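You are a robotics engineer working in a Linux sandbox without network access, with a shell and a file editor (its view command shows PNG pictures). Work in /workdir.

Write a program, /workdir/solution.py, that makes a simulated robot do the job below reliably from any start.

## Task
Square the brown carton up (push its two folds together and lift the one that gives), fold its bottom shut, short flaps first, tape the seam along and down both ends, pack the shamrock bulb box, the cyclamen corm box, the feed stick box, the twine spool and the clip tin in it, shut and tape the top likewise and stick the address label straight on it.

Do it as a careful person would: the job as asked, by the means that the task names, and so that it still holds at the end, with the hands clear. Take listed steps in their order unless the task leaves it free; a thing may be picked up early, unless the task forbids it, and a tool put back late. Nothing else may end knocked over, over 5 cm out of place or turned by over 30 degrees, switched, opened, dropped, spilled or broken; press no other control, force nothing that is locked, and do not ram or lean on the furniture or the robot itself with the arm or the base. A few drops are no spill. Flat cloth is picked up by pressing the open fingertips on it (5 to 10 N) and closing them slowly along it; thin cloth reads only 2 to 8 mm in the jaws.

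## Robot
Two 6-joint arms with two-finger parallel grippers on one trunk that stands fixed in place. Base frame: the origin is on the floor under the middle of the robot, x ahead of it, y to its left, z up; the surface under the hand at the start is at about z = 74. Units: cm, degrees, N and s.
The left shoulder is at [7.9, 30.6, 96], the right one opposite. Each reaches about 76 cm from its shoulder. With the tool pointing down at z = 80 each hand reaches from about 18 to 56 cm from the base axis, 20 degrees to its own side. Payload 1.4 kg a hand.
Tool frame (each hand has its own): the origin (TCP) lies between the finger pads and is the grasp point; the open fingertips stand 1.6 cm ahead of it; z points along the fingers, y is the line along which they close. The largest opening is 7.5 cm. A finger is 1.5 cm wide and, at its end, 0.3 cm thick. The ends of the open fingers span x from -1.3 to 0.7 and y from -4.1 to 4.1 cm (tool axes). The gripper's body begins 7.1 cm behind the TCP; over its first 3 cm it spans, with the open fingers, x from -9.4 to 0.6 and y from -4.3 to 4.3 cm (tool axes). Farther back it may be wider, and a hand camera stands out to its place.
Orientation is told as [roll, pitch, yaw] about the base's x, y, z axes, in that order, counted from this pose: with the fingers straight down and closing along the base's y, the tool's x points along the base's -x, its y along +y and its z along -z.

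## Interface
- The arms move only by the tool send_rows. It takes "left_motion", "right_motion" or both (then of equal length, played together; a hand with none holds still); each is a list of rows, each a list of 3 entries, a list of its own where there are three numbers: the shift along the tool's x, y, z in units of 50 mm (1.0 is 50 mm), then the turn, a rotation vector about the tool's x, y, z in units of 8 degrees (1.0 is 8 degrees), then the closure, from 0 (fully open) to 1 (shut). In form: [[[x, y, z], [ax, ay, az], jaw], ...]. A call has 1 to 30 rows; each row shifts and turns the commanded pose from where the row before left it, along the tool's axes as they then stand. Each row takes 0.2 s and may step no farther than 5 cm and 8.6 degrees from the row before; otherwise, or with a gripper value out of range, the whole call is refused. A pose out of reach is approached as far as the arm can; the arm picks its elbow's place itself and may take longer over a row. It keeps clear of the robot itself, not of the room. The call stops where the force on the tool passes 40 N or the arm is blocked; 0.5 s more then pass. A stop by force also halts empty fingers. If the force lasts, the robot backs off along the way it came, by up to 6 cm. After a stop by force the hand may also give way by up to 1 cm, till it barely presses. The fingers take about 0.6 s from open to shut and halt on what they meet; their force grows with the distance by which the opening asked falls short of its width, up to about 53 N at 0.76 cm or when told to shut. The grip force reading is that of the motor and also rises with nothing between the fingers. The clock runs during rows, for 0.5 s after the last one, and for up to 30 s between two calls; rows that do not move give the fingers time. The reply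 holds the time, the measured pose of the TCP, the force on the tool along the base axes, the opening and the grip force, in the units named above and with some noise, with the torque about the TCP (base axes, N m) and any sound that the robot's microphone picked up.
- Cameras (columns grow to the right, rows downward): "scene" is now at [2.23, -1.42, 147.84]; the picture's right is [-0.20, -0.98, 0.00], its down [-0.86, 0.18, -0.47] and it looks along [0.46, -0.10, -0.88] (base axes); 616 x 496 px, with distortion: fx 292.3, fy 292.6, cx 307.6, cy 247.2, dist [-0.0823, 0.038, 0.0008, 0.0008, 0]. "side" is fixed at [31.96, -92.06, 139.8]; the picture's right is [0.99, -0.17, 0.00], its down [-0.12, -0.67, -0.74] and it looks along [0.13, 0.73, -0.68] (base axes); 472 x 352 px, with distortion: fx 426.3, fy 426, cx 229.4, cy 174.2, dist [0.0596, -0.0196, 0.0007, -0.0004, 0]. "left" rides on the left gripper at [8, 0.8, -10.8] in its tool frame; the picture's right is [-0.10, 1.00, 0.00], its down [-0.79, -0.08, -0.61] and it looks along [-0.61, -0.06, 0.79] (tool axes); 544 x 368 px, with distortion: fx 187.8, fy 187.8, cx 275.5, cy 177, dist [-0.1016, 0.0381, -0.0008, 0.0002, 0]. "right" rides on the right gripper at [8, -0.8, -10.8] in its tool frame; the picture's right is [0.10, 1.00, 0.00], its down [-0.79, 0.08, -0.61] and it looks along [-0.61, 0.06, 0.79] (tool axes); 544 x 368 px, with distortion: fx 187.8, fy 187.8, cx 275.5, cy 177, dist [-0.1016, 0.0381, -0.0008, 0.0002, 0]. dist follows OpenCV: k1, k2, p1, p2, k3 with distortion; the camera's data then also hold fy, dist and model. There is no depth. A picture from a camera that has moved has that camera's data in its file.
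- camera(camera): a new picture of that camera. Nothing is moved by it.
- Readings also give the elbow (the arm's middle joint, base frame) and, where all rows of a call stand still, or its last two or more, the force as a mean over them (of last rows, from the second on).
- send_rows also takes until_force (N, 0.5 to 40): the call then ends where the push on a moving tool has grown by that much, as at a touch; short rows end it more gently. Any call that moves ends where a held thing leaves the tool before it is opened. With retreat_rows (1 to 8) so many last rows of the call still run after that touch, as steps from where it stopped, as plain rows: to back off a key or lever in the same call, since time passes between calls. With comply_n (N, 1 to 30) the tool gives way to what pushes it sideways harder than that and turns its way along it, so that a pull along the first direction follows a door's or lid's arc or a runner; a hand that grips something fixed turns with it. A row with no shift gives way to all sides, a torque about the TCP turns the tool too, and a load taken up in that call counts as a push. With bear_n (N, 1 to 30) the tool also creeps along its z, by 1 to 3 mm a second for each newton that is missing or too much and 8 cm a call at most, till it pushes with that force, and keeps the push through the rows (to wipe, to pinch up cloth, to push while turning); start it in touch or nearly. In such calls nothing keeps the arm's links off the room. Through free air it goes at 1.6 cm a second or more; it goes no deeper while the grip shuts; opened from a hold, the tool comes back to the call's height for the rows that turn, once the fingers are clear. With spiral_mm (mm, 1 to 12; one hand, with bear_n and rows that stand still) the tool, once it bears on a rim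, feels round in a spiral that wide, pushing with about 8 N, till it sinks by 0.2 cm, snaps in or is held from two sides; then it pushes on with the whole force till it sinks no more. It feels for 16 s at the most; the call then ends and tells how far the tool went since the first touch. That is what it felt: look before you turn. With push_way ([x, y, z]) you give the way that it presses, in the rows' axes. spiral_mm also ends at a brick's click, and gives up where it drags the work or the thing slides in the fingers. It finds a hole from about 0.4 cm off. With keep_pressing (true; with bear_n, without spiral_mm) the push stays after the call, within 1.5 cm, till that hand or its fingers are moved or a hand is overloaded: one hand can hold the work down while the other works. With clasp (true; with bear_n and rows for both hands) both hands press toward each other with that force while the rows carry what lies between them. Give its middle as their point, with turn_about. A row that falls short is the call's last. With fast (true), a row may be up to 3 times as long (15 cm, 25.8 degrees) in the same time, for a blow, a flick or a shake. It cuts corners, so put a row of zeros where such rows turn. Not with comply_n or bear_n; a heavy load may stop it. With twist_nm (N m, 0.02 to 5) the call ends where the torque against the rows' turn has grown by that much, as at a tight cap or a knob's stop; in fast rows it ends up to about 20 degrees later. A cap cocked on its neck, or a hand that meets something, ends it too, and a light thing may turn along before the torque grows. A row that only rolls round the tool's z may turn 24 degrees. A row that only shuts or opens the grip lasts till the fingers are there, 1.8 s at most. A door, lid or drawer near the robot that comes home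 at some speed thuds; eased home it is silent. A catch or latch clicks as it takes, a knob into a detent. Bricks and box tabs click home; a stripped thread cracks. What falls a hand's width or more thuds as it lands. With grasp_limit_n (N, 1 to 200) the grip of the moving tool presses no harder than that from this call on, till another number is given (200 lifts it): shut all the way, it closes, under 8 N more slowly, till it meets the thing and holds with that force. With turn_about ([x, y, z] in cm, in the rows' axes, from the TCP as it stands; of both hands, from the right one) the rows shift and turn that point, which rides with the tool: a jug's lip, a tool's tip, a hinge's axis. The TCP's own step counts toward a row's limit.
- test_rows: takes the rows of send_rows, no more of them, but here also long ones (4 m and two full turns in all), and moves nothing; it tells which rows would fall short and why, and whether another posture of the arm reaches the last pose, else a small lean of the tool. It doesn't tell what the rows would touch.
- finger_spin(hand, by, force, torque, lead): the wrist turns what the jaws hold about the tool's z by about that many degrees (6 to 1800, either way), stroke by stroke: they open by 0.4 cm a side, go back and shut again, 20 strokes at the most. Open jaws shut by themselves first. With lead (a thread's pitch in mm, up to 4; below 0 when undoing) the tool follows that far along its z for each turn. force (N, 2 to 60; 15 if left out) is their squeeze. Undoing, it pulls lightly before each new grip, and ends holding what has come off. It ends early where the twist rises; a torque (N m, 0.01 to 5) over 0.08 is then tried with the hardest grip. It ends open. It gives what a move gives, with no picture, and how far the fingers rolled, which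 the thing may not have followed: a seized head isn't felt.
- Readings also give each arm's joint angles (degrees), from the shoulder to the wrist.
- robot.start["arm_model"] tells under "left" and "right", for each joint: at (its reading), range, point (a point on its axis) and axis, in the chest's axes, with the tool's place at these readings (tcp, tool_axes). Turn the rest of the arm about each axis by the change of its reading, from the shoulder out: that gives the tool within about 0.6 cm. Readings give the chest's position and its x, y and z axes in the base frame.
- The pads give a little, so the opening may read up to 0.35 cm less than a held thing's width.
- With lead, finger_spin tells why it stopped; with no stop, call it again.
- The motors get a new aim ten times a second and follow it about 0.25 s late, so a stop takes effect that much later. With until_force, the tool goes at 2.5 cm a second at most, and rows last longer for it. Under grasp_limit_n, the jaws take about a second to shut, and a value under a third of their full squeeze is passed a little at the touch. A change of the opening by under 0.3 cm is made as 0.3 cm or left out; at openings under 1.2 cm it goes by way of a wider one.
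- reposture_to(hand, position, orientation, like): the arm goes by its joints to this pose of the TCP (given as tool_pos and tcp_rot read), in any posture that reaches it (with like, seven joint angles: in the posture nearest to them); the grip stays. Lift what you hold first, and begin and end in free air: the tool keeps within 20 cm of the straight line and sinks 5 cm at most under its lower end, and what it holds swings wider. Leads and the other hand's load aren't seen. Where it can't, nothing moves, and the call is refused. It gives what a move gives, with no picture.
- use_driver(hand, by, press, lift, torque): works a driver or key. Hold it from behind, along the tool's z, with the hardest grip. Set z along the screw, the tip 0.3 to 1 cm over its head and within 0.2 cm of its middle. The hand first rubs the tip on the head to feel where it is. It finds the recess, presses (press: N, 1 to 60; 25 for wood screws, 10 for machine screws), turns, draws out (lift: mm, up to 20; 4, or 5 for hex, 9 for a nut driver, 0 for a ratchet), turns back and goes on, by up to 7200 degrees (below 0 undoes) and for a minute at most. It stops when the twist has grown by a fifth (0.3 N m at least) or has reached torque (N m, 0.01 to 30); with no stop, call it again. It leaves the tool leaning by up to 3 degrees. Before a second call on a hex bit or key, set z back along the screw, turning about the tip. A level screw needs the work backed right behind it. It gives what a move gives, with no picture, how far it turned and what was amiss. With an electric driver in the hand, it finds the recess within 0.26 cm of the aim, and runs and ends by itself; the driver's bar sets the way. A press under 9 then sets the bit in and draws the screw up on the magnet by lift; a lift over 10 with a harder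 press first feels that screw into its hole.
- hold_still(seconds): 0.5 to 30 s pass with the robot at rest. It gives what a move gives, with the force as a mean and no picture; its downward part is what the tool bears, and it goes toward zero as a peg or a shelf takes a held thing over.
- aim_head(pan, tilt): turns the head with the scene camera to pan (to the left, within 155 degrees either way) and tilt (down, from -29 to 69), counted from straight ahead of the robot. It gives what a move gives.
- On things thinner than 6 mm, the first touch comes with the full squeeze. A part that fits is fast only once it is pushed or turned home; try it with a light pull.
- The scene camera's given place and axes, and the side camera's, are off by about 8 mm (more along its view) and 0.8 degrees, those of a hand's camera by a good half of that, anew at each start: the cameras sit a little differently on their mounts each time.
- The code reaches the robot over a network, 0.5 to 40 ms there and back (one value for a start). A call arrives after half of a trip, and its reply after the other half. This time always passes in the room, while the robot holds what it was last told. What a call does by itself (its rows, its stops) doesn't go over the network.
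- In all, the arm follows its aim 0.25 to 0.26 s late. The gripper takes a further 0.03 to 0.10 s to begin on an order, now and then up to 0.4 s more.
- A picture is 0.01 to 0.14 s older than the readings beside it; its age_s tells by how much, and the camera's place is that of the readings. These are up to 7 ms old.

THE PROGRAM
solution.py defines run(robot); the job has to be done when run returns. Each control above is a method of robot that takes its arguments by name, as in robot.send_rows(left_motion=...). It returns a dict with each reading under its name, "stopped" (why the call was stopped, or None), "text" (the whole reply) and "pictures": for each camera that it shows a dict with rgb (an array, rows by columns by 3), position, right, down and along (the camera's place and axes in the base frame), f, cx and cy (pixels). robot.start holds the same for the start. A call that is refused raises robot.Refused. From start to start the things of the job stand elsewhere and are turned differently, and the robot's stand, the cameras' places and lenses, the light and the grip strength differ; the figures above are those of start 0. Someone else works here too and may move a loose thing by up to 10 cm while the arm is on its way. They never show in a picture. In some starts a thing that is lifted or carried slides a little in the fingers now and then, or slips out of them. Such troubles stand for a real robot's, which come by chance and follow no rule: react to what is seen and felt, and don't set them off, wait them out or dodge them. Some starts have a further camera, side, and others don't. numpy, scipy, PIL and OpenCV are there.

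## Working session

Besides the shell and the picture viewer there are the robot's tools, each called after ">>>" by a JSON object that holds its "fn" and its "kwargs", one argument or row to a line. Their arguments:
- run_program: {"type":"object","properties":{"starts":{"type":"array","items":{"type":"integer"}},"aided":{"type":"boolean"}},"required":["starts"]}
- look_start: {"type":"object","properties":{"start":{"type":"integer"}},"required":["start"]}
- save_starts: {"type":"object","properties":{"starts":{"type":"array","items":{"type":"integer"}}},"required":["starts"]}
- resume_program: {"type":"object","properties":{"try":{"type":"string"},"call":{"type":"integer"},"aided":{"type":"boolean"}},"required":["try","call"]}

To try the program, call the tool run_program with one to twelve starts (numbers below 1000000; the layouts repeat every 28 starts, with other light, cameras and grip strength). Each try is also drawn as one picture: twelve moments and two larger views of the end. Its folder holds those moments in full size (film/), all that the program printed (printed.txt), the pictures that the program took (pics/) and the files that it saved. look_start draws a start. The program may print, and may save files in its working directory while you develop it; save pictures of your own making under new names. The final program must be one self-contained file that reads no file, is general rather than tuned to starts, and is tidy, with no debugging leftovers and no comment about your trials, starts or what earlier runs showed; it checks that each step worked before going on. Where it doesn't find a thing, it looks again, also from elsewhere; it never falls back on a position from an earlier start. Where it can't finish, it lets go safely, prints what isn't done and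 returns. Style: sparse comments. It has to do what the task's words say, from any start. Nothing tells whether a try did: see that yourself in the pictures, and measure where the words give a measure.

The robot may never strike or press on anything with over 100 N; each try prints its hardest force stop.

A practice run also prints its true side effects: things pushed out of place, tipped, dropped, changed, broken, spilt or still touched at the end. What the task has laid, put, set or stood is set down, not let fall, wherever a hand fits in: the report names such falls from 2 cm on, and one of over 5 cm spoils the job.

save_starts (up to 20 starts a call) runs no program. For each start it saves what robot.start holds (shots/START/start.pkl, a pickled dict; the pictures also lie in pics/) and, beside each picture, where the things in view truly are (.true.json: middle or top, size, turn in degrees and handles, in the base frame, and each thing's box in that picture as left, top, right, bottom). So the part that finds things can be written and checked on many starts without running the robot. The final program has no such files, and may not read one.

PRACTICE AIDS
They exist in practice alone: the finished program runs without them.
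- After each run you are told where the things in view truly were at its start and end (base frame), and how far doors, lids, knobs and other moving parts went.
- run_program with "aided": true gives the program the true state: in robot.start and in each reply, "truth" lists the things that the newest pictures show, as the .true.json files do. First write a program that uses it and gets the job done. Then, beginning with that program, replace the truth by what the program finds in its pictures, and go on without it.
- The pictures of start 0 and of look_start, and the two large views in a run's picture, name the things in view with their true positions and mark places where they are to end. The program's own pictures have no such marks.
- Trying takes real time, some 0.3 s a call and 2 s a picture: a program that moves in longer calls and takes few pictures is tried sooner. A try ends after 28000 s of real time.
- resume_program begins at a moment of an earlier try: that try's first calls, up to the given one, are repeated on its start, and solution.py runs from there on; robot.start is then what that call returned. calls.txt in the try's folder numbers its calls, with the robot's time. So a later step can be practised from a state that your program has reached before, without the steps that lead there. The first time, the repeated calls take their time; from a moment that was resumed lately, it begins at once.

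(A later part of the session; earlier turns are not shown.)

```bash
cd /workdir && cat src/j_tape.py src/l_label.py src/m_job.py exp/job.py
```

```text
ROLLER, ROLLER_RADIUS, GUN_WEIGHT = vec(14.15, -5.05, 0), 1.2, 4.2
GUN_POINTS = np.array([(3.9 + 5.25 * cos(a), 1 + 5.25 * sin(a), z) for z in (-2.9, 2.9) for a in range(0, 360, 30)]
                      + [p for z in (-2.9, 2.9) for p in ((15.3, -5, z), (14.15, -6.2, z), (13.2, -2.4, z), (-15.3, -1.65, z / 2))])
CARRY_GRIP = (vec(-6.4, -1.65, 0.1), rpy(0, -45, 0))
WORK_GRIP = (vec(-6.4, -1.65, -0.3), turn(Y, -15) @ rpy(0, 0, 180))


def gripping(gun, grip):
    return gun[0] + gun[1] @ grip[0], gun[1] @ grip[1]


def gun_at(roller, way, tilt):
    """The gun upright on its roller, rolling along a level way; a negative tilt leans the handle ahead."""
    axes = aim(cross(Z, way), way * sin(tilt) - Z * cos(tilt))
    return roller - axes @ ROLLER, axes


class Taper(Folder):
    def take_gun(self, grip):
        rig, room = self.rig, self.room
        for _ in range(4):
            before = self.gun
            p, R = gripping(lying_gun(before), grip)
            self.go("right", p + Z * 8 - R[:, 2] * 2, R, 0.25)
            self.look_again("right", "tape gun", self.see_gun, before)
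            p, R = gripping(lying_gun(self.gun), grip)
            if np.linalg.norm(rig.goal["right"][0] - p - Z * 8 + R[:, 2] * 2) > 2.5:
                continue
            self.must({"right": [(p + Z * 5 - R[:, 2], R), (p,)]}, step=1.5)
            self.must({"right": [(p, R, 1)]}, grasp_limit_n=FULL_GRIP)
            if 1.6 < rig.opening("right") < 3:
                break
            self.must({"right": [(p, R, 0.25), (p + Z * 8,)]}, step=2)
            self.rest("right", poses=ASIDE)
            self.seek("tape gun", self.see_gun, self.gun, 15)
        else:
            raise Failed("the tape gun was not gripped")
        room.forget("gun")
        room.held["right"] = (GUN_POINTS - grip[0]) @ grip[1]
        rig.arms["right"].loads["gun"] = (-Z * GUN_WEIGHT, (vec(1, -0.5, 0) - grip[0]) @ grip[1])
        self.grip = grip
        self.must({"right": [(p + Z * 5,)]}, step=1)

    def lay_gun(self, place):
        rig, room = self.rig, self.room
        p, R = gripping(lying_gun(place), self.grip)
        self.go("right", p + Z * 4, R)
        self.must({"right": [(p,)]}, step=1)
        del rig.arms["right"].loads["gun"]
        self.must({"right": [(p,), ()]})
        self.must({"right": [(p, R, 0.25)]})
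        self.grip, self.gun, room.held["right"] = None, place, np.zeros((0, 3))
        room.boxes.update(gun_boxes(place))
        self.must({"right": [(p + Z * 8 - R[:, 2] * 2,)]}, step=2)
        self.see_gun(rig.look("right"), place, 4)

    def parking_place(self, zones):
        """A place beside the work where the right hand can take the gun both ways."""
        arm, table, options = self.rig.arms["right"], self.room.boxes["table"], []
        for x, y, yaw in product(range(39, 52, 2), range(-68, -40, 2), range(-130, -99, 6)):
            place = vec(*(vec(x, y, 0) - turn(Z, yaw) @ WORK_GRIP[0])[:2], yaw)
            middle, axes = gun = lying_gun(place)
            points = GUN_POINTS @ axes.T + middle
            clear = min(zone.distance(points).min() for zone in zones)
            inside = -max(table.distance(vec(*(middle + axes @ vec(*foot, 0))[:2], TABLE - 4)) for foot in ((3.9, 4), (3.9, -2), (8, 0)))
            if clear > 4 and inside > 1:
                poses = [gripping(gun, grip) for grip in (CARRY_GRIP, WORK_GRIP)]
                spare = min(arm.reach(p + Z * up, R) for p, R in poses for up in (0, 7))
                options.append((min(spare, 16) + min(clear, 14) + 2 * min(inside, 3), *place))
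        if not options:
            raise Failed("no place was found to lay the tape gun")
        return np.array(max(options)[1:])

    def gun_path(self, steps):
        """steps: the roller's place along the seam and above it, the gun's tilt, and the push along the seam and up."""
        ex, _, top = self.carton.frame()
        point = (ROLLER - self.grip[0]) @ self.grip[1]
        return [(*gripping(gun_at(top + ex * s + Z * z, -ex, tilt), self.grip), 1, (ex * along + Z * up, point)) for s, z, tilt, along, up in steps]

    def roller(self):
        """Its place along the seam and above it."""
        p, R = self.rig.pose("right")
        ex, _, top = self.carton.frame()
        at = p + R @ self.grip[1].T @ (ROLLER - self.grip[0]) - top
        return at @ ex, at[2]

    def hold_aside(self, gun_path):
        """Pins the carton by its far flap, clear of the gun's way."""
        ex, ey, top = self.carton.frame()
        tip = top - ex * 8.5 + ey * 6.5
        choices = [R for a in (-30, -50) for R in spun(turn(Z, a) @ ex * sin(52) - Z * cos(52), -Z, (-55, 0, 55))]
        p, R = self.room.stroke("left", [tip], choices, [self.carton.panels()], stiff=(0.6, 0.6, 0.3), wanted=3, other=gun_path)[0]
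        self.approach("left", (p, R, 1), Z * 4, 2)
        self.must({"left": [(p,), (p, R, 1, (-Z * 6, TIP))]}, step=0.8)
        if abs(self.rig.pose("left")[0][2] - p[2]) > 1.5:
            raise Failed("the flaps did not stay shut")
        self.must({"left": [(p, R, 1, (ex - ey * 1.5 - Z * PIN, TIP))]}, step=0.8)

    def roll(self, steps, brace=None):
        """Gives how often tape was heard to come off the roll. brace: the left hand's push along the seam and across it."""
        paths = {"right": self.gun_path(steps)}
        if brace is not None:
            ex, ey, _ = self.carton.frame()
            paths["left"] = [(None, None, None, (ex * brace[0] + ey * brace[1] - Z * PIN, TIP))]
        self.rig.heard = ""
        self.must(paths, step=0.6, spin=3)
        return self.rig.heard.count("rip")

    def unpin(self):
        self.must({"left": [(None, None, None, NO_PUSH), (self.rig.goal["left"][0] + Z * 4 - self.carton.frame()[0] * 1.5,)]}, step=1)

    def tape(self):
        """Rolls the gun up the right wall, along the seam and down the left wall, where it cuts."""
        self.go("right", *self.gun_path([(17, -5, 12, 0, 0)])[0][:2], wanted=2)
        for push in (6, 8, 10):
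            self.roll([(13.6, -5, 12, 0, 0)], (3.5, 0))
            if self.roll([(13.5, -5, 12, -push, 0), (13.5, -1.5, 12, -push, 2)], (push + 1.5, 0)):
                break
            self.roll([(15, -1.5, 12, 0, 0), (15, -5, 12, 0, 0)], (3.5, 0))
        else:
            raise Failed("the tape did not take on the wall")
        self.roll([(13.5, 0, 12, -3, 2)], (5.5, 0))
        for height in (2.7, 3.8, 5):
            self.roll([(13.5, height, 10, 0, 1), (10, height, 6, 0, 0)], (3.5, 0))
            if self.roller()[0] < 12:
                break
        if not self.roll([(10, 1.3, 6, 0, 0), (10, 1.3, 6, 0, -6), (2, 1.3, 0, -1, -6)]) or self.roller()[0] > 5:
            raise Failed("the tape did not take on the seam")
        self.unpin()
        along = [(-6, 1.3, -15, 0, -6), (-10.5, 1.3, -35, 0, -6), (-12.2, 1.3, -45, 0, -4)]
        down = [(-13.5, -1.8, -55, 0, 0), (-13.5, -1.8, -55, 6, 0), (-13.5, -6.2, -55, 6, -1)]
        self.hold_aside(self.gun_path(along[:2] + [(-14.8, 0.5, -54, 0, 0)] + down[2:]))
        self.roll(along)
        for more in (0, 1.2, 2.4):
            self.roll([(-13.5 - more, 1.6, -50, -1, 0), (-14.8 - more, 0.5, -54, -1, 0), (-14.8 - more, -1.8, -55, 0, 0)])
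            if self.roller()[1] < 0:
                break
        self.roll(down[:1])
        self.roll(down[1:], (-2, -1.5))
        self.roll([(-13.5, -6.2, -42, 5, 0), (-14, -6.2, -28, 4, 0)], (-1.5, -1.5))
        self.roll([(-14.2, -6.2, -28, 0, 0), (-18, -5, -28, 0, 0), (-19, 4, -28, 0, 0)], (1, -1.5))
        self.unpin()


class Labeller(Packer):
    def take_label(self):
        """Pinches the label's free end and draws it off the feeder."""
        way = heading(self.feeder[2])
        tip = vec(*self.feeder[:2], TABLE + 7.5) - way * (LABEL[0] / 2 - 1.8)
        choices = [aim(way * cos(13) - Z * sin(13), cross(Z, way))]
        tips = [tip - way * 5, tip, tip - way * 10 + Z * 1.5]
        poses = self.room.stroke("left", tips, choices, [self.carton.panels()] * 3, opening=3.4, stiff=(1.5, 1.5, 20), skip=("feeder",), other=())
        self.go("left", *poses[0], 0.55, 2)
        self.must({"left": [poses[1], ()]}, step=1)
        self.must({"left": [(None, None, 1)]}, grasp_limit_n=FULL_GRIP)
        self.must({"left": [poses[2]]}, step=0.6)
        self.must({"left": [(poses[2][0] + Z * 13,)]}, step=1)
        self.room.held["left"] = np.array([(x, y, z) for x in (-3.8, 3.8) for z in (2, 7, 11) for y in (-z / 3, z / 3)])
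        del self.room.boxes["feeder label"]

    def stick_label(self):
        """Sets the label's far end on the near flap, rolls it down and wipes it."""
        room = self.room
        ex, ey, top = self.carton.frame()
        line = top - ey * 4.2
        R = aim(ex * cos(25) - Z * sin(25), ey)
        arc = [(-2, 9), (-2, 5.6)] + [(5.7 - 9.5 * cos(a), 9.5 * sin(a) + 0.2) for a in (28, 20, 12, 6, 2)]
        path = [(line + ex * s + Z * z - R @ TIP, R) for s, z in arc]
        self.go("left", *path[0])
        self.must({"left": path[1:]}, step=0.5)
        room.held["left"] = np.zeros((0, 3))
        choices = [aim(-ex * sin(a) - Z * cos(a), Z * side) for a in (35, 20) for side in (1, -1)]
        poses = room.stroke("right", [line + ex * s for s in (3, 5.3, 0, -5.3)], choices, [self.carton.panels()] * 4, opening=3.5, stiff=(20, 0.5, 20), other=())
        right = pressed(poses, jaw_for(3.5), -Z * 7)
        self.approach("right", right[0], Z * 4 + ex * 2, 1.5)
        self.must({"right": [right[0][:3], right[0], ()]}, step=0.8)
        p = path[-1][0]
        self.must({"left": [(p, R, 0.9)]})
        self.must({"left": [(p - ex * 4,), (p - ex * 7 + Z * 3,)]}, step=0.5)
        R = aim(ex * cos(40) - Z * sin(40), ey)
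        p = top - ex * 10 + ey * 4.5 - R @ TIP
        self.must({"left": [(p + Z * 3, R, 1), (p,), (p, R, 1, (-Z * 12, TIP))]}, step=1)
        self.must({"right": right[1:]}, step=0.4)
        self.must({"right": [right[-1][:3] + (NO_PUSH,), (right[-1][0] + Z * 5 + ex * 5,)], "left": [(p, R, 1, NO_PUSH), (p + Z * 4 - ex * 3,)]}, step=1)


FOLD_WAY = -80


def zone(spot, way, s, t, length, width):
    axes = turn(Z, way)
    return Box(vec(*spot[:2], TABLE) + axes @ vec(s, t, 0), axes, (length, width, 60))


def tape_way(spot):
    """The gun has to pass the left arm, so the seam points nearly at that shoulder."""
    return bearing(vec(*spot, 0) - shoulder("left")) + np.interp(spot[1], (-32, -24), (1, 4))


def roll_way(spot):
    """Both hands can stand square to the end walls."""
    return -92 + 0.9 * min(spot[1] + 19, 0)


def work_zones(spot):
    return [zone(spot, way, 0, 0, 24.7, 18) for way in (FOLD_WAY, tape_way(spot))]


def roll_zones(spot):
    return [zone(spot, roll_way(spot), 0, 0, 24.7, 27.6)]


def packing_zones(spot):
    return [zone(spot, FOLD_WAY, 0, 0, 24.7, 18), zone(spot + vec(2, 0), roll_way(spot), 0, 0, 24.7, 18)]


class Job(Labeller):
    def prepare(self):
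        self.survey()
        boxes, front = self.room.boxes, self.table[0]
        points = np.vstack([edge_points(boxes[key].corners()[[0, 2, 6, 4]], True) for key in ("feeder", "feeder label")])

        def beside_feeder(x, zones):
            return next(vec(x, y) for y in np.arange(-17, -90, -1) if min(z.distance(points).min() for z in zones((x, y))) > 3.5)

        self.roll_spot = beside_feeder(max(44, front + 17), roll_zones)
        self.spot = beside_feeder(max(43.5, front + 10), work_zones)
        if self.spot[1] < -24:
            self.spot = beside_feeder(max(41, front + 10), work_zones)
        self.pack_spot = beside_feeder(max(41, front + 8), lambda spot: packing_zones(spot) + [zone(spot, -90, -18, 0, 13, 8)])
        self.zones = roll_zones(self.roll_spot) + work_zones(self.spot) + packing_zones(self.pack_spot)
        self.parking = self.parking_place(self.zones + [boxes["poster"]])

    def open_up(self):
        for attempt in range(9):
            flat = self.opening_place()
            foot, way = flat.wall(0)[0], bearing(flat.axes[:, 0])
            self.clear(self.zones + [zone(foot, way, -12, -3, 14, 11), zone(foot, way, 8.5, 0, 40, 26)])
            if flat is not self.carton:
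                self.slide(flat)
            elif self.square((0.5, 0.62, 0.38)[attempt % 3]):
                return
        raise Failed("the carton does not open")

    def stand(self, stance):
        """Rolls the carton a quarter turn at a time, well away from the table's edge."""
        for _ in range(5):
            if self.carton.stance == stance:
                return
            self.bring(self.roll_spot, roll_way(self.roll_spot), 3)
            roll = max((90, -90), key=lambda a: self.carton.rolled(a).axes[:, 2] @ (Z * stance + X * 0.5))
            spot = self.pack_spot + (2, 0) if self.carton.rolled(roll).stance == UPRIGHT else self.roll_spot
            self.carry(spot, roll_way(spot), roll, 2)
        raise Failed("the carton was not turned")

    def fold_bottom(self):
        self.stand(BOTTOM_UP)
        self.bring(self.spot, FOLD_WAY)
        self.fold_short(130)
        self.fold_near()

    def fetch_gun(self):
        self.rest("left")
        self.take_gun(CARRY_GRIP)
        self.home = self.gun
        self.lay_gun(self.parking)

    def tape_seam(self):
        self.bring(self.spot, tape_way(self.spot), 1.5)
        self.hold_shut()
        self.take_gun(WORK_GRIP)
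        self.tape()
        self.lay_gun(self.parking)
        self.see_carton(free=HANDS)

    def turn_over(self):
        self.stand(UPRIGHT)
        self.bring(self.pack_spot, FOLD_WAY)

    def fold_top(self):
        self.bring(self.pack_spot, FOLD_WAY, 3)
        self.fold_short(126)
        self.fold_near()

    def return_gun(self):
        self.rest("left")
        self.take_gun(CARRY_GRIP)
        self.lay_gun(self.home)
        self.rest("right")

    def label(self):
        self.take_label()
        self.stick_label()
        self.rest(*HANDS)

    def steps(self):
        return [("finding the things", self.prepare), ("squaring the carton", self.open_up),
                ("folding the bottom", self.fold_bottom), ("fetching the tape gun", self.fetch_gun), ("taping the bottom", self.tape_seam),
                ("turning the carton over", self.turn_over), ("packing", self.pack), ("folding the top", self.fold_top),
                ("taping the top", self.tape_seam), ("putting the tape gun back", self.return_gun), ("sticking the label on", self.label)]

import sys as _sys
_KINDS={c.__name__:c for c in (Box,Carton,Item,Arm)}
def _plain(o):
    if type(o).__name__ in _KINDS: return {'__kind':type(o).__name__,**{k:_plain(v) for k,v in vars(o).items()}}
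    if isinstance(o,dict): return {k:_plain(v) for k,v in o.items()}
    if type(o) in (list,tuple): return type(o)(_plain(v) for v in o)
    return o
def _live(o):
    if isinstance(o,dict) and '__kind' in o:
        x=object.__new__(_KINDS[o['__kind']]); x.__dict__.update({k:_live(v) for k,v in o.items() if k!='__kind'}); return x
    if isinstance(o,dict): return {k:_live(v) for k,v in o.items()}
    if type(o) in (list,tuple): return type(o)(_live(v) for v in o)
    return o
def save_job(job,step):
    d=dict(step=step,job={k:v for k,v in vars(job).items() if k not in('rig','room')},rig={k:v for k,v in vars(job.rig).items() if k not in('robot','last')},room={k:v for k,v in vars(job.room).items() if k!='rig'})
    _pk.dump(_plain(d),open(f'state{Proxy.me.n}.pkl','wb'))
def load_job(job):
    import os,shutil,glob
    px=Proxy.me
    have=[int(os.path.basename(f)[5:-4]) for f in glob.glob(px.source+'/state*.pkl')]
    for k in have:
        if k<px.upto: shutil.copy(f'{px.source}/state{k}.pkl','.')
    have=[k for k in have if k<=px.upto]
    if not have: return 0
    n=max(have); d=_live(_pk.load(open(f'{px.source}/state{n}.pkl','rb')))
    for rec in px.old[1:n+1]:
        _pk.dump(rec,px.out)
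        if rec[0]!='camera': job.rig.last=px.unpack(rec[2])
    px.n=n; px.newest=px.unpack(px.old[n][2])
    if n==px.upto: print("======== live from",n)
    vars(job).update({k:v for k,v in d["job"].items() if k!="cam"}); vars(job.rig).update(d['rig']); vars(job.room).update(d['room'])
    return d['step']
def _where():
    f=_sys._getframe(2); names=[]
    while f and len(names)<3:
        n=f.f_code.co_name
        if n not in('follow','must','move','travel','<dictcomp>','<listcomp>','<genexpr>','run','roll','_w') and not n.startswith('_'): names.append(n)
        f=f.f_back
    return '<'.join(names[:2])
def _spy(cls,name,after):
    old=getattr(cls,name)
    def _w(self,*a,**k):
        r=old(self,*a,**k); after(self,r,*a,**k); return r
    setattr(cls,name,_w)
def _played(rig,r,tracks,options):
    t=f"#{Proxy.me.n} {rig.last['clock']:.0f}s {_where()}"
    for h in tracks:
        p,R=rig.pose(h)
        t+=f" | {h[0]} p{p.round(1)} e{(p-tracks[h][-1][0]).round(1)} a{np.linalg.norm(rotvec(R@tracks[h][-1][1].T)):.0f} F{rig.force(h).round(0)} o{rig.opening(h)}"
    print(t)
_spy(Rig,'play',_played)
_track=track; _fits=[]
def track(*a):
    r=_track(*a); _fits.append(f'{r[1]:.2f}/{r[2]:.2f}'); return r
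def _carton(job,r,*a,**k):
    print(f"#{Proxy.me.n} SEE {_where()} carton {r.middle.round(1)} way {bearing(r.axes[:,0]):.1f} shear {r.shear:.0f} fits {' '.join(_fits)}"); _fits.clear()
    if any('carton' in t['name'] for t in Proxy.me.newest.get('truth',[])): true_carton(r)
_spy(Eyes,'see_carton',_carton)
def _tt(name):
    t=T(name); return '' if not t else f" TRUE {t.get('centre',t.get('top'))} y{t.get('yaw')} t{t.get('tilt')}"
def _item(job,r,name,cam,*a):
    i=job.items.get(name); print(f"#{Proxy.me.n} SEE {name} by {cam.name}: "+(f"{i.middle.round(1)} y{i.yaw:.0f}" if r else 'NOT FOUND')+_tt(name))
_spy(Eyes,'see_item',_item)
_spy(Eyes,'see_gun',lambda job,r,cam,*a: print(f"#{Proxy.me.n} SEE gun by {cam.name}: {job.gun.round(1) if r else 'NOT FOUND'}"+_tt('red tape gun')))
_spy(Eyes,'see_feeder',lambda job,r,cam,*a: print(f"#{Proxy.me.n} SEE feeder by {cam.name}: {job.feeder.round(1) if r else 'NOT FOUND'}"+_tt('address label')))
_get=Proxy.__getattr__
def _loud(self,name):
    call=_get(self,name)
    def _c(**k):
        r=call(**k)
        if name!='camera':
            e=extra(r)
            if e or r.get('stopped'): print(f"     >> #{self.n}",r.get('stopped') or '',e[:300])
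        return r
    return _c
Proxy.__getattr__=_loud
UPTO=99
def run(robot):
    job=Job(robot); first=load_job(job) if robot.source else 0
    for i,(name,step) in enumerate(job.steps()):
        if i<first: continue
        save_job(job,i)
        if i>=UPTO: break
        print(f"=== STEP {i} {name} at call {Proxy.me.n} clock {job.rig.last['clock']:.0f} cpu {_time.process_time():.0f}")
        step()
    print(f"=== DONE at call {Proxy.me.n} clock {job.rig.last['clock']:.0f}")
```

```bash
cd /workdir && cat src/k_pack.py; cat tools/mk.sh tools/dbg.py tools/vis.py
```

```text
# Along the seam, across it, the end toward which the fingers lean, and their leans: three for boxes, two for round things.
SLOTS = [(6.5, -3.3, 1, (31, 35, 27)), (6.4, 2.3, 1, (31, 35, 27)), (-6.4, 2.3, -1, (31, 35, 27)), (-6.4, -3.4, -1, (34, 37)), (-0.7, -3.4, -1, (0, 5))]


def slots_for(item, free):
    return [slot for slot in (SLOTS[3:] if item.round else SLOTS[:3]) if slot in free]


class Packer(Taper):
    def fit(self, hand, item):
        """A function that tells how well the hand fits at the item: positive where it reaches and is clear."""
        arm = self.rig.arms[hand]
        gaps = self.room.checker(hand, min(7.5, item.size[1] + 2.2), ("table", "item " + item.name), self.carton.panels(), ())
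        overhead = self.room.boxes["feeder label"].distance(item.rim()).min()

        def merit(yaw, lean, bank=0.0):
            p, R = item.grip(yaw, lean, bank)
            spare = min(arm.reach(p + Z * up, R) for up in (0, 5)) - 8
            return spare if spare < 0 else min(spare / 5, 2.5, gaps(arm.joints(p, R))[1].min() - 0.4, 3 * overhead - 1)
        return merit

    def pick(self, hand, item, yaw, lean, bank=0.0):
        """Gives False where the item has gone elsewhere or stays behind."""
        rig, room, name = self.rig, self.room, item.name
        p, R = item.grip(yaw, lean, bank)
        skew = 0 if item.round else abs(wrap(yaw - item.yaw, 180))
        jaw = jaw_for(item.size[1] + 2.2 + skew / 10)
        self.go(hand, p + Z * 7, R, jaw, 2)
        self.look_again(hand, name, partial(self.see_item, name), item.middle)
        seen = self.items[name]
        turned = 0 if item.round else wrap(seen.yaw - item.yaw, 180)
        p, R = seen.grip(yaw + turned, lean, bank)
        if np.linalg.norm(rig.goal[hand][0] - p - Z * 7) > 2 or abs(turned) > 12:
            return False
        self.must({hand: [(p + Z * 4.5, R), (p,)]}, step=1.2)
        self.must({hand: [(p, R, 1)]}, grasp_limit_n=SOFT_GRIP)
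        if not -0.8 < rig.opening(hand) - item.size[1] < 0.6 + skew / 12 + abs(bank) / 15:
            self.must({hand: [(p, R, jaw), (p + Z * 7,)]}, step=2)
            return False
        room.forget("item " + name)
        room.held[hand] = (seen.box().corners() - p) @ R
        self.must({hand: [(p + Z * 5,)]}, step=1.5)
        return True

    def release(self, hand, item):
        self.must({hand: [(None, None, jaw_for(self.rig.opening(hand) + 1.2))]})
        self.room.held[hand] = np.zeros((0, 3))
        self.note(item)

    def best_packing(self, item, slots):
        """Merit, slot, and the right hand's yaw and lean at the item."""
        merit = self.fit("right", item)
        options = [(merit(yaw, lean) - 0.3 * rank, slot, yaw, lean) for slot in slots for rank, lean in enumerate(slot[3]) for yaw in item.yaws()]
        return max(options, key=lambda option: option[0])

    def stow(self, item, slot, lean):
        """Lowers the held item along the carton's middle, then shifts it to its place."""
        carton = self.carton
        ex, ey, _ = carton.frame()
        placed = item.at(carton.middle + ex * slot[0] + ey * slot[1], bearing(ex * slot[2]), TABLE + 2 * CARD)
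        p, R = placed.grip(placed.yaw, lean)
        foot = R.T @ (placed.middle - p - Z * placed.size[2] / 2)
        p, R, _ = self.room.ease("right", p + R @ foot, R, foot, item.size[1] + 1, (2, 4, 6), wanted=1.0, skip=("table", "item"), extra=carton.panels(), other=())
        middle = p - ey * ((p - carton.middle) @ ey) * 0.8
        middle += ex * (np.clip((p - carton.middle) @ ex, -5, 5) - (p - carton.middle) @ ex)
        tips = [middle + Z * up for up in (21.5, 17, 12, 7)]
        poses = self.room.stroke("right", tips, [R], [carton.panels()] * 4, point=np.zeros(3), opening=item.size[1], wanted=1.5, other=())
        self.go("right", *poses[0], wanted=2)
        self.must({"right": poses[1:] + [(p + Z * 4.5, R)]}, step=1.5)
        self.must({"right": [(p - Z * 0.3,), ()]}, step=0.7)
        self.release("right", placed)
        self.must({"right": [(p + Z * 4.5,)] + poses[::-1]}, step=2)

    def best_take(self, item):
        """Merit, hand, yaw, lean and bank."""
        best = (-np.inf,)
        twists = [(0, 0)] if item.round else list(product((0, 10, -10, 20, -20), (0, 12, -12)))
        for hand in HANDS:
            merit = self.fit(hand, item)
            for lean, (skew, bank), yaw in product((0, 15, 30, 40, 50), twists, item.yaws()):
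                loss = abs(skew) / 16 + abs(bank) / 12 + lean / 100 + 0.3 * (hand == "right")
                if 2.5 - loss > best[0]:
                    best = max(best, (merit(yaw + skew, lean, bank) - loss, hand, yaw + skew, lean, bank))
        return best

    def neighbours(self, item):
        return [box for key, box in self.room.boxes.items() if key not in ("table", "item " + item.name)] + self.carton.panels()

    def relay(self, item, zones, slots):
        """Sets the item outside the zones and, if it can be, where the right hand packs it from."""
        _, hand, yaw, lean, bank = self.best_take(item)
        others = self.neighbours(item)
        spots = [vec(x, y, TABLE + 2) for x in np.arange(self.table[0] + 4, 66, 2.5) for y in np.arange(self.table[1] - 4, -18, -2.5)]
        spots = [s for s in spots if min(box.distance(s) for box in others + zones) > 4.2]
        best = (-np.inf,)
        for rank, spot in enumerate(sorted(spots, key=lambda s: np.linalg.norm(s - shoulder("right")))):
            for to in range(-180, 180, 20):
                there = item.at(spot, to)
                rim = there.rim()
                gap = min(box.distance(rim).min() for box in others + zones)
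                if gap < 2.1 or self.room.boxes["table"].distance(rim * (1, 1, 0) + Z * (TABLE - 4)).max() > -0.5:
                    continue
                merit = min(self.fit(hand, there)(to, lean, bank), 1.5, gap / 2.5) - rank / 60
                if merit + 1 > best[0] and merit > -1:
                    merit += np.clip(self.best_packing(there, slots[:1])[0], 0, 1)
                    best = max(best, (merit, there), key=lambda option: option[0])
            if best[0] > 2.4 - rank / 60:
                break
        if len(best) < 2:
            raise Failed(f"no place was found to set the {item.name}")
        self.rest(HANDS[hand == "left"])
        if self.pick(hand, item, yaw, lean, bank):
            p, R = best[1].grip(best[1].yaw, lean, bank)
            self.go(hand, p + Z * 5, R, wanted=2)
            self.must({hand: [(p - Z * 0.3,), ()]}, step=0.8)
            self.release(hand, best[1])
            self.must({hand: [(p + Z * 7,)]}, step=2)
        self.rest("right")

    def drag(self, item):
        """Draws an item that cannot be gripped to a better place, under a fingertip. Gives False if there is no way."""
        others = self.neighbours(item)
        now = np.array([box.distance(item.rim()).min() for box in others])
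        for far, way in product((5, 8, 12, 16), sorted(range(-180, 180, 20), key=lambda a: -abs(a))):
            there = item.at(item.middle + heading(way) * far, item.yaw)
            swept = np.vstack([item.rim() + heading(way) * s for s in np.arange(1, far + 0.5)])
            if self.room.boxes["table"].distance(swept * (1, 1, 0) + Z * (TABLE - 4)).max() > -1.5:
                continue
            if any(box.distance(swept).min() < min(gap, 1.5) for box, gap in zip(others, now)) or self.best_take(there)[0] < 1:
                continue
            for hand in HANDS:
                tips = [at.middle + Z * item.size[2] / 2 - heading(way) * 0.5 for at in (item, there)]
                out = heading(bearing(item.middle - shoulder(hand)))
                choices = [R for lean in (20, 35, 55) for R in spun(out * sin(lean) - Z * cos(lean), -Z, (0, 90, -90))]
                start, end = self.room.stroke(hand, tips, choices, [self.carton.panels()] * 2, stiff=(0.6, 0.6, 0.3), wanted=1.5, skip=("item " + item.name,), other=())
                if self.room.cost < 3:
                    self.rest(HANDS[hand == "left"])
                    self.go(hand, start[0] + Z * 4, start[1], 1, 1.5)
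                    push = (heading(way) * 2 - Z * 5, TIP)
                    self.must({hand: [start, (*start, 1, (-Z * 5, TIP)), (*start, 1, push), end, (*end, 1, NO_PUSH), (end[0] + Z * 4,)]}, step=0.7)
                    self.note(there)
                    self.rest(hand)
                    self.seek(item.name, partial(self.see_item, item.name), there.middle, far + 3)
                    return True
        return False

    def shift_one(self, names, zones, free):
        """Moves the easiest of these items; where none can be had, one that lies next to them."""
        takes = sorted(((min(self.best_take(self.items[name])[0], 1) - self.items[name].middle[0] / 500, name) for name in names), reverse=True)
        merit, name = takes[0]
        if merit < 0.2:
            if any(self.drag(self.items[name]) for _, name in takes):
                return
            beside = [i for i in self.items.values() if i.name not in self.packed and np.linalg.norm(i.middle - self.items[name].middle) < 16]
            zones = zones + [Box(self.items[name].middle, np.eye(3), (16, 16, 16))]
            name = max(beside, key=lambda i: self.best_take(i)[0]).name
        item = self.items[name]
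        self.relay(item, zones, slots_for(item, free))

    def clear(self, zones):
        for _ in range(12):
            blocking = [name for name, item in self.items.items() if min(zone.distance(item.rim()).min() for zone in zones) < 1.7]
            if not blocking:
                return
            self.shift_one(blocking, zones, SLOTS)
        raise Failed("the work place could not be cleared")

    def pack(self):
        for _ in range(24):
            free = [slot for slot in SLOTS if slot not in self.packed.values()]
            waiting = [name for name in ITEMS if name not in self.packed]
            if not waiting:
                self.room.forget("item")
                return
            options = [(self.best_packing(item, slots_for(item, free)), item) for item in map(self.items.get, waiting)]
            (merit, slot, yaw, lean), item = max(options, key=lambda option: option[0][0])
            if merit < 0.3:
                self.shift_one(waiting, [], free)
                continue
            self.rest("left")
            if self.pick("right", item, yaw, lean):
                self.stow(item, slot, lean)
                self.packed[item.name] = slot
                self.see_carton(free=HANDS)
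        raise Failed("not packed: " + ", ".join(waiting))
#!/bin/bash
# usage: mk.sh experiment.py [run_dir call]  -> solution.py = src/* + dbg + experiment (+ replay)
cd /workdir
cat src/*.py tools/devcal.py tools/dbg.py $1 > solution.py
SRC=None; N=0
if [ -n "$2" ]; then SRC="'$(ls -d /workdir/runs/$2*)'"; N=$3; fi
cat >> solution.py <<X

_run = run
def run(robot):
    try: _run(Proxy(robot, $SRC, $N))
    except Exception: print(_tb.format_exc())
X
python3 -m py_compile solution.py

# ---- debugging helpers (development only)
import time as _time
np.set_printoptions(precision=2, suppress=True, linewidth=200)
_SKIP = ("_tool_pos","_tcp_rot","_ft_force","_torque","_opening","_gripper_force","_joint angles","_elbow","chest ","head pan","clock","joints allow","mean force","stops so far")
def extra(r):
    return " | ".join(l for l in r["text"].split("\n") if not any(s in l for s in _SKIP))
def show(rig, tag, hands=HANDS):
    r = rig.last
    for h in hands:
        p, R = rig.pose(h)
        print(f"#{Proxy.me.n} {tag} {h[0]} p{p.round(1)} e{(p-rig.goal[h][0]).round(1)} rpy{to_rpy(R).round(0)} er{rotvec(R@rig.goal[h][1].T).round(1)} F{rig.force(h).round(1)} m{margin(h,*rig.reading(h)):.0f} o{rig.opening(h)}")
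    e = extra(r)
    if e or r["stopped"]: print("     >>", r["stopped"], e[:400])
def truth(rig, key="carton", full=False):
    out=[]
    for t in Proxy.me.newest.get("truth", []):
        if key in t["name"]:
            n=t["name"].replace("brown carton","C")
            if full: print("   ", t)
            elif "now" in t: out.append(f"{n.replace(' bottom flap','-B').replace(' top flap','-T')}={t['now']:.0f}")
            else: out.append(f"{n}@{t.get('centre',t.get('top'))} y{t.get('yaw')} t{t.get('tilt')}")
    if out: print("     T:", "; ".join(out))
import builtins as _b
_log = open("log.txt", "w")
def print(*a, **k):
    _b.print(*a, **k, file=_log); _log.flush()
import pickle as _pk, traceback as _tb
class Proxy:
    """Records replies; on a resume, hands the recorded ones back first."""
    def __init__(self, robot, source=None, upto=0):
        self.robot, self.n, self.old, self.upto = robot, 0, [], upto
        self.out = open("rec.pkl", "wb"); self.source=source
        if source:
            with open(source + "/rec.pkl", "rb") as f:
                for _ in range(upto + 1): self.old.append(_pk.load(f))
            self.Refused = robot.Refused if robot else Exception
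            self.start = self.unpack(self.old[0][2]); _pk.dump(self.old[0], self.out)
        else:
            self.Refused = robot.Refused
            self.start = robot.start; _pk.dump(("start", {}, self.pack(robot.start)), self.out)
        Proxy.me = self; self.newest = self.start
    def pack(self, r):
        r = dict(r); r["pictures"] = {k: dict(v, rgb=cv2.imencode(".png", np.ascontiguousarray(v["rgb"]))[1]) for k, v in r.get("pictures", {}).items()}
        return r
    def unpack(self, r):
        r = dict(r); r["pictures"] = {k: dict(v, rgb=cv2.imdecode(v["rgb"], 1)) for k, v in r["pictures"].items()}
        return r
    def __getattr__(self, name):
        def call(**k):
            if self.n < self.upto:
                self.n += 1
                rec = self.old[self.n]
                if rec[0] != name: raise RuntimeError(f"replay differs at {self.n}: {rec[0]} vs {name}")
                for key in k:
                    if key.endswith("motion"):
                        a, b = ([r[0] + r[1] + [r[2]] for r in d.get(key, [])] for d in (k, rec[1]))
                        if np.shape(a) != np.shape(b) or np.abs(np.sum(a, 0) - np.sum(b, 0)).max() > 0.03: print("!! replay rows differ at", self.n)
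                _pk.dump(rec, self.out)
                if self.n == self.upto: print("======== live from", self.n)
                self.newest = self.unpack(rec[2]); return self.newest
            if self.robot is None: raise SystemExit("end of record")
            r = getattr(self.robot, name)(**k)
            self.n += 1
            _pk.dump((name, k, self.pack(r)), self.out); self.out.flush()
            self.newest = r
            return r
        return call

def devcal(rig,start):
    for h in HANDS: rig.arms[h].errors=np.array(DEVCAL[f"{start}{h}"]); rig.sync(h)
def T(name):
    for t in Proxy.me.newest.get("truth", []):
        if t["name"]==name: return t

CAM_AT=vec(8,0,-10.8); CAM_WAY=unit(vec(-.2,0,.98))
def observe(room,hand,eye,target):
    best=None
    for a in range(0,360,10):
        d=unit(target-eye); C=aim(d,turn(d,a)@np.cross(d,Z+vec(.01,0,0))); R=C@aim(CAM_WAY,X).T; p=eye-R@CAM_AT
        m=min(room.rig.arms[hand].reach(p,R),25,room.gap(hand,p,R)*4)
        if best is None or m>best[0]: best=(m,p,R)
    print('observe',best[0]); room.travel(hand,*best[1:])
def room4(rig):
    room=Room(rig)
    room.boxes['table']=Box((65,-15,70),np.eye(3),(70,120,8))
    room.boxes['feeder']=Box((61,14,77.8),np.eye(3),(15,12,7.6))
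    room.boxes['poster']=Box((80,-20,90),np.eye(3),(16,50,34))
    room.boxes['items']=Box((53,27,76),np.eye(3),(38,32,4))
    return room
def report(room,hand,poses,tag=''):
    print(tag,hand,f'cost {room.cost:.1f} margins',[round(room.rig.arms[hand].reach(p,R)) for p,R in poses],'z',poses[0][1][:,2],poses[-1][1][:,2],'x',poses[0][1][:,0],poses[-1][1][:,0])
def poses_of(poses,jaw=None,pushes=None,point=vec(0,0,1.6)):
    return [(p,R,jaw,None if pushes is None else (pushes[i],point)) for i,(p,R) in enumerate(poses)]
def true_carton(guess):
    obs=[];a=guess.shear;fl=guess.flaps.copy();W=('front','right','back','left')
    for t in Proxy.me.newest.get("truth", []):
        w=t['name'].split()
        if t['name']=='brown carton': obs.append((None,0,t['centre']))
        elif 'carton' in w and w[-1]=='wall':
            obs.append((None,W.index(w[2]),t['centre'])); a=180-t['now'] if w[2]=='back' else t['now']
        elif 'carton' in w and w[-1]=='flap':
            e=int(w[3]=='top'); fl[e,W.index(w[2])]=t['now']; obs.append((e,W.index(w[2]),t['pivot']))
    def make(x): return Carton(guess.middle+x[:3],from_rotvec(x[3:6])@guess.axes,a,fl)
    def f(x):
        c=make(x); return np.r_[np.concatenate([(c.wall(i)[0] if e is None else c.flap(e,i)[0])-p for e,i,p in obs]),x*.002]
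    r=least_squares(f,np.zeros(6)); c=make(r.x)
    print(f"     carton {c.middle.round(1)} moved{r.x[:3].round(1)} turned{r.x[3:].round(0)} shear {a:.0f} flaps {fl.round().astype(int).tolist()} ({len(obs)} parts, res {np.abs(r.fun).max():.1f})")
    return c

TABLES={0:(30,-95),4:(30,-75),12:(35,-90)}
def room_true(rig,start):
    room=Room(rig); x,y=TABLES[start]; tr={t['name']:t for t in rig.robot.start['truth']}
    room.boxes['table']=Box((x+35,y+60,70),np.eye(3),(70,120,8))
    room.boxes['poster']=Box((x+50,y+55,90),np.eye(3),(16,60,34))
    for k,t in tr.items():
        if k.endswith(('box','spool','tin')): room.boxes['item '+k]=Box(t['centre'],turn(Z,t['yaw']),t['size'])
    t=tr['address label']; A=turn(Z,t['yaw']); room.boxes['feeder']=Box(vec(*t['centre'][:2],77.8)+A[:,1]*2,A,(12,15,7.6))
    return room

def checkpoint(rig,room,**more):
    _pk.dump(dict(n=Proxy.me.n,goal=rig.goal,cmd=rig.cmd,errors={h:rig.arms[h].errors for h in HANDS},loads={h:rig.arms[h].loads for h in HANDS},head=rig.head_error,held=room.held,
        boxes={k:(b.middle,b.axes,b.half*2) for k,b in room.boxes.items()},more={k:(vars(v) if isinstance(v,Carton) else v) for k,v in more.items()}),open(f'state{Proxy.me.n}.pkl','wb'))
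    print('checkpoint',Proxy.me.n)
def restore(robot):
    """Skips the recorded calls and takes the state saved at that call."""
    px=Proxy.me; d=_pk.load(open(f'{px.source}/state{px.upto}.pkl','rb')); rig=Rig(robot)
    for rec in px.old[1:]:
        _pk.dump(rec,px.out)
        if rec[0]!='camera': rig.last=px.unpack(rec[2])
    px.n=px.upto; px.newest=px.unpack(px.old[-1][2]); print("======== live from",px.n)
    rig.goal,rig.cmd,rig.head_error=d['goal'],d['cmd'],d['head']; room=Room(rig); room.held=d['held']
    for h in HANDS: rig.arms[h].errors,rig.arms[h].loads=d['errors'][h],d['loads'][h]
    room.boxes={k:Box(*v) for k,v in d['boxes'].items()}
    return rig,room,{k:(Carton(**v) if isinstance(v,dict) and 'shear' in v else v) for k,v in d['more'].items()}

def observe_any(room,hand,eyes,target,extra=()):
    best=None
    for eye in eyes:
      for tilt in (vec(-.2,0,.98),vec(.1,0,1),vec(-.2,.4,.9),vec(-.2,-.4,.9)):
        for a in range(0,360,20):
            d=unit(target-eye); C=aim(d,turn(d,a)@np.cross(d,Z+vec(.01,0,0))); R=C@aim(tilt,X).T; p=eye-R@CAM_AT
            m=min(room.rig.arms[hand].reach(p,R),20)
            if m>6: m=min(m,room.gap(hand,p,R,0,extra=extra)*4)
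            if best is None or m>best[0]+.5: best=(m,p,R,eye)
    print('observe',best[0],best[3]); room.travel(hand,*best[1:3],jaw=1,extra=extra)
import json,sys,glob,pickle
import numpy as np, cv2
from PIL import Image, ImageDraw
for _f in sorted(glob.glob('/workdir/src/*.py')): exec(open(_f).read())
np.set_printoptions(precision=2,suppress=True,linewidth=200)
def load(f):
    d=json.load(open(f[:-4]+'.json')); d['rgb']=np.array(Image.open(f).convert('RGB')); return Camera(d)
def tri(obs):
    A=np.zeros((3,3));b=np.zeros(3)
    for c,px in obs:
        d=unit(c.rays(np.array(px,float))); M=np.eye(3)-np.outer(d,d); A+=M;b+=M@c.pos
    p=np.linalg.solve(A,b)
    return p,[np.round(c.project(p)-px,1) for c,px in obs]
def ortho(c,o,ex,ey,w,h,res=0.1):
    u,v=np.meshgrid(np.arange(0,w,res),np.arange(0,h,res))
    px=c.project(o+u[...,None]*ex+v[...,None]*ey).astype(np.float32)
    return cv2.remap(c.rgb,px[...,0],px[...,1],cv2.INTER_CUBIC)
def records(run):
    out=[]
    with open(sorted(glob.glob(f'/workdir/runs/{run}*'))[0]+'/rec.pkl','rb') as f:
        while True:
            try: out.append(pickle.load(f))
            except EOFError: break
    return out
def cam_of(rec,name=None):
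    P=rec[2]['pictures']; d=dict(P[name] if name else list(P.values())[0]); d['rgb']=cv2.imdecode(d['rgb'],1); return Camera(d)
def thing(rec,name):
    for t in rec[2].get('truth',[]):
        if t['name']==name: return t
def pose_of(rec,h): return np.array(rec[2][h+'_tool_pos']),rpy(*rec[2][h+'_tcp_rot'])
def replay(run):
    """rig + cameras of a recorded run (no calibration applied)"""
    rs=records(run)
    class FR: start=dict(rs[0][2])
    rig=Rig(FR()); cams=[]
    for i,r in enumerate(rs[1:],1):
        if r[0]=='camera':
            name=r[1]['camera']; c=cam_of(r); c.name,c.given,c.truth,c.n=name,(c.pos,c.R),{t['name']:t for t in r[2].get('truth',[])},i
            if name in HANDS: c.reading,c.opening=rig.reading(name),rig.opening(name)
            cams.append(c)
        elif 'left_tool_pos' in r[2]: rig.last=r[2]
    return rig,cams
def draw(cam,solids,im=None,col=(255,255,0),pts=None):
    im=cam.rgb.copy() if im is None else im
    for p in outline(cam,solids,.5)[1]: im[int(p[1]+.5),int(p[0]+.5)]=col
    if pts is not None:
        for p in pts: im[int(p[1]+.5),int(p[0]+.5)]=(255,0,0)
    return im
def save(ims,cols,scale=1,f='a'):
    ims=[cv2.resize(i,None,fx=scale,fy=scale,interpolation=cv2.INTER_AREA if scale<1 else cv2.INTER_NEAREST) for i in ims]; h=max(i.shape[0] for i in ims); w=max(i.shape[1] for i in ims)
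    ims=[np.pad(i,((0,h-i.shape[0]),(0,w-i.shape[1]),(0,0))) for i in ims]; ims+=[0*ims[0]]*(-len(ims)%cols)
    Image.fromarray(np.vstack([np.hstack(ims[i:i+cols]) for i in range(0,len(ims),cols)])).save(f'/workdir/v/{f}.png')
def calibrated(run):
    rig,cams=replay(run); sc=cams[0]; tb=find_table(sc); fl=find_flat(sc)
    use=[sc]+[c for c in cams if c.name=='left'][:6]+[c for c in cams if c.name=='right'][:6]
    tb,fl=calibrate(rig,[sc],tb,fl,(8,4,3))
    if len(use)>1: tb,fl=calibrate(rig,use,tb,fl,(30,20,10,5,3))
    for c in cams: rig.place(c)
    return rig,cams,tb,fl
sys.path.insert(0,'/workdir/tools'); from layouts import layout
def true_flat(n):
    t=layout(n)['brown carton inside']; true=vec(*t['top'][:2],0)+heading(t['yaw']+90)*4.5; true[2]=t['yaw']; return true
def shot(n):
    class FR: start=pickle.load(open(f'/workdir/shots/{n}/start.pkl','rb'))
    rig=Rig(FR()); c=Camera(FR.start['pictures']['scene']); c.name,c.given='scene',(c.pos,c.R)
    tb=find_table(c); fl=true_flat(n); tb,fl=calibrate(rig,[c],tb,fl,(10,6,4,3)); return rig,c,tb,fl
def to_seen(n,fl,p):
    t=true_flat(n); return turn(Z,fl[2]-t[2])@(vec(*p)-vec(*t[:2],0))+vec(*fl[:2],0)
def fit_truth(truth,guess):
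    obs=[];a=guess.shear;fl=guess.flaps.copy();W=('front','right','back','left')
    for t in truth.values():
        w=t['name'].split()
        if t['name']=='brown carton': obs.append((None,0,t['centre']))
        elif 'carton' in w and w[-1]=='wall':
            obs.append((None,W.index(w[2]),t['centre'])); a=180-t['now'] if w[2]=='back' else t['now']
        elif 'carton' in w and w[-1]=='flap':
            e=int(w[3]=='top'); fl[e,W.index(w[2])]=t['now']; obs.append((e,W.index(w[2]),t['pivot']))
    if len(obs)<3: return None
    def make(x): return Carton(guess.middle+x[:3],from_rotvec(x[3:6])@guess.axes,a,fl)
    def f(x):
        c=make(x); return np.r_[np.concatenate([(c.wall(i)[0] if e is None else c.flap(e,i)[0])-p for e,i,p in obs]),x*.002]
    return make(least_squares(f,np.zeros(6)).x)
def state_of(run):
    f=sorted(glob.glob(f'/workdir/runs/{run}*/state*.pkl'),key=lambda f:int(f.split('state')[-1][:-4]))[-1]; return pickle.load(open(f,'rb'))
def placed(run):
    """cameras of a run with the run's own calibration"""
    rig,cams=replay(run); st=state_of(run); rig.head_error=st['rig']['head_error']
    for h in HANDS: rig.arms[h].errors=st['rig']['arms'][h]['errors']
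    return rig,[rig.place(c) for c in cams]
def crop(cam,im,p,r=110):
    u,v=cam.project(np.array(p,float)).astype(int); return im[max(v-r,0):v+r,max(u-r,0):u+r]
def job_at(run,step):
    """the saved state at a step's start"""
    d=sorted(glob.glob(f'/workdir/runs/{run}*'))[0]; K={c.__name__:c for c in (Box,Carton,Item,Arm)}
    def live(o):
        if isinstance(o,dict) and '__kind' in o:
            x=object.__new__(K[o['__kind']]); x.__dict__.update({k:live(v) for k,v in o.items() if k!='__kind'}); return x
        if isinstance(o,dict): return {k:live(v) for k,v in o.items()}
        if type(o) in (list,tuple): return type(o)(live(v) for v in o)
        return o
    s=[x for x in (live(pickle.load(open(f,'rb'))) for f in glob.glob(d+'/state*.pkl')) if x['step']==step][0]
    rs=records(run)
    class FR: start=dict(rs[0][2])
    J=Job(FR()); vars(J).update(s['job']); vars(J.rig).update(s['rig']); vars(J.room).update(s['room']); return J,rs
```

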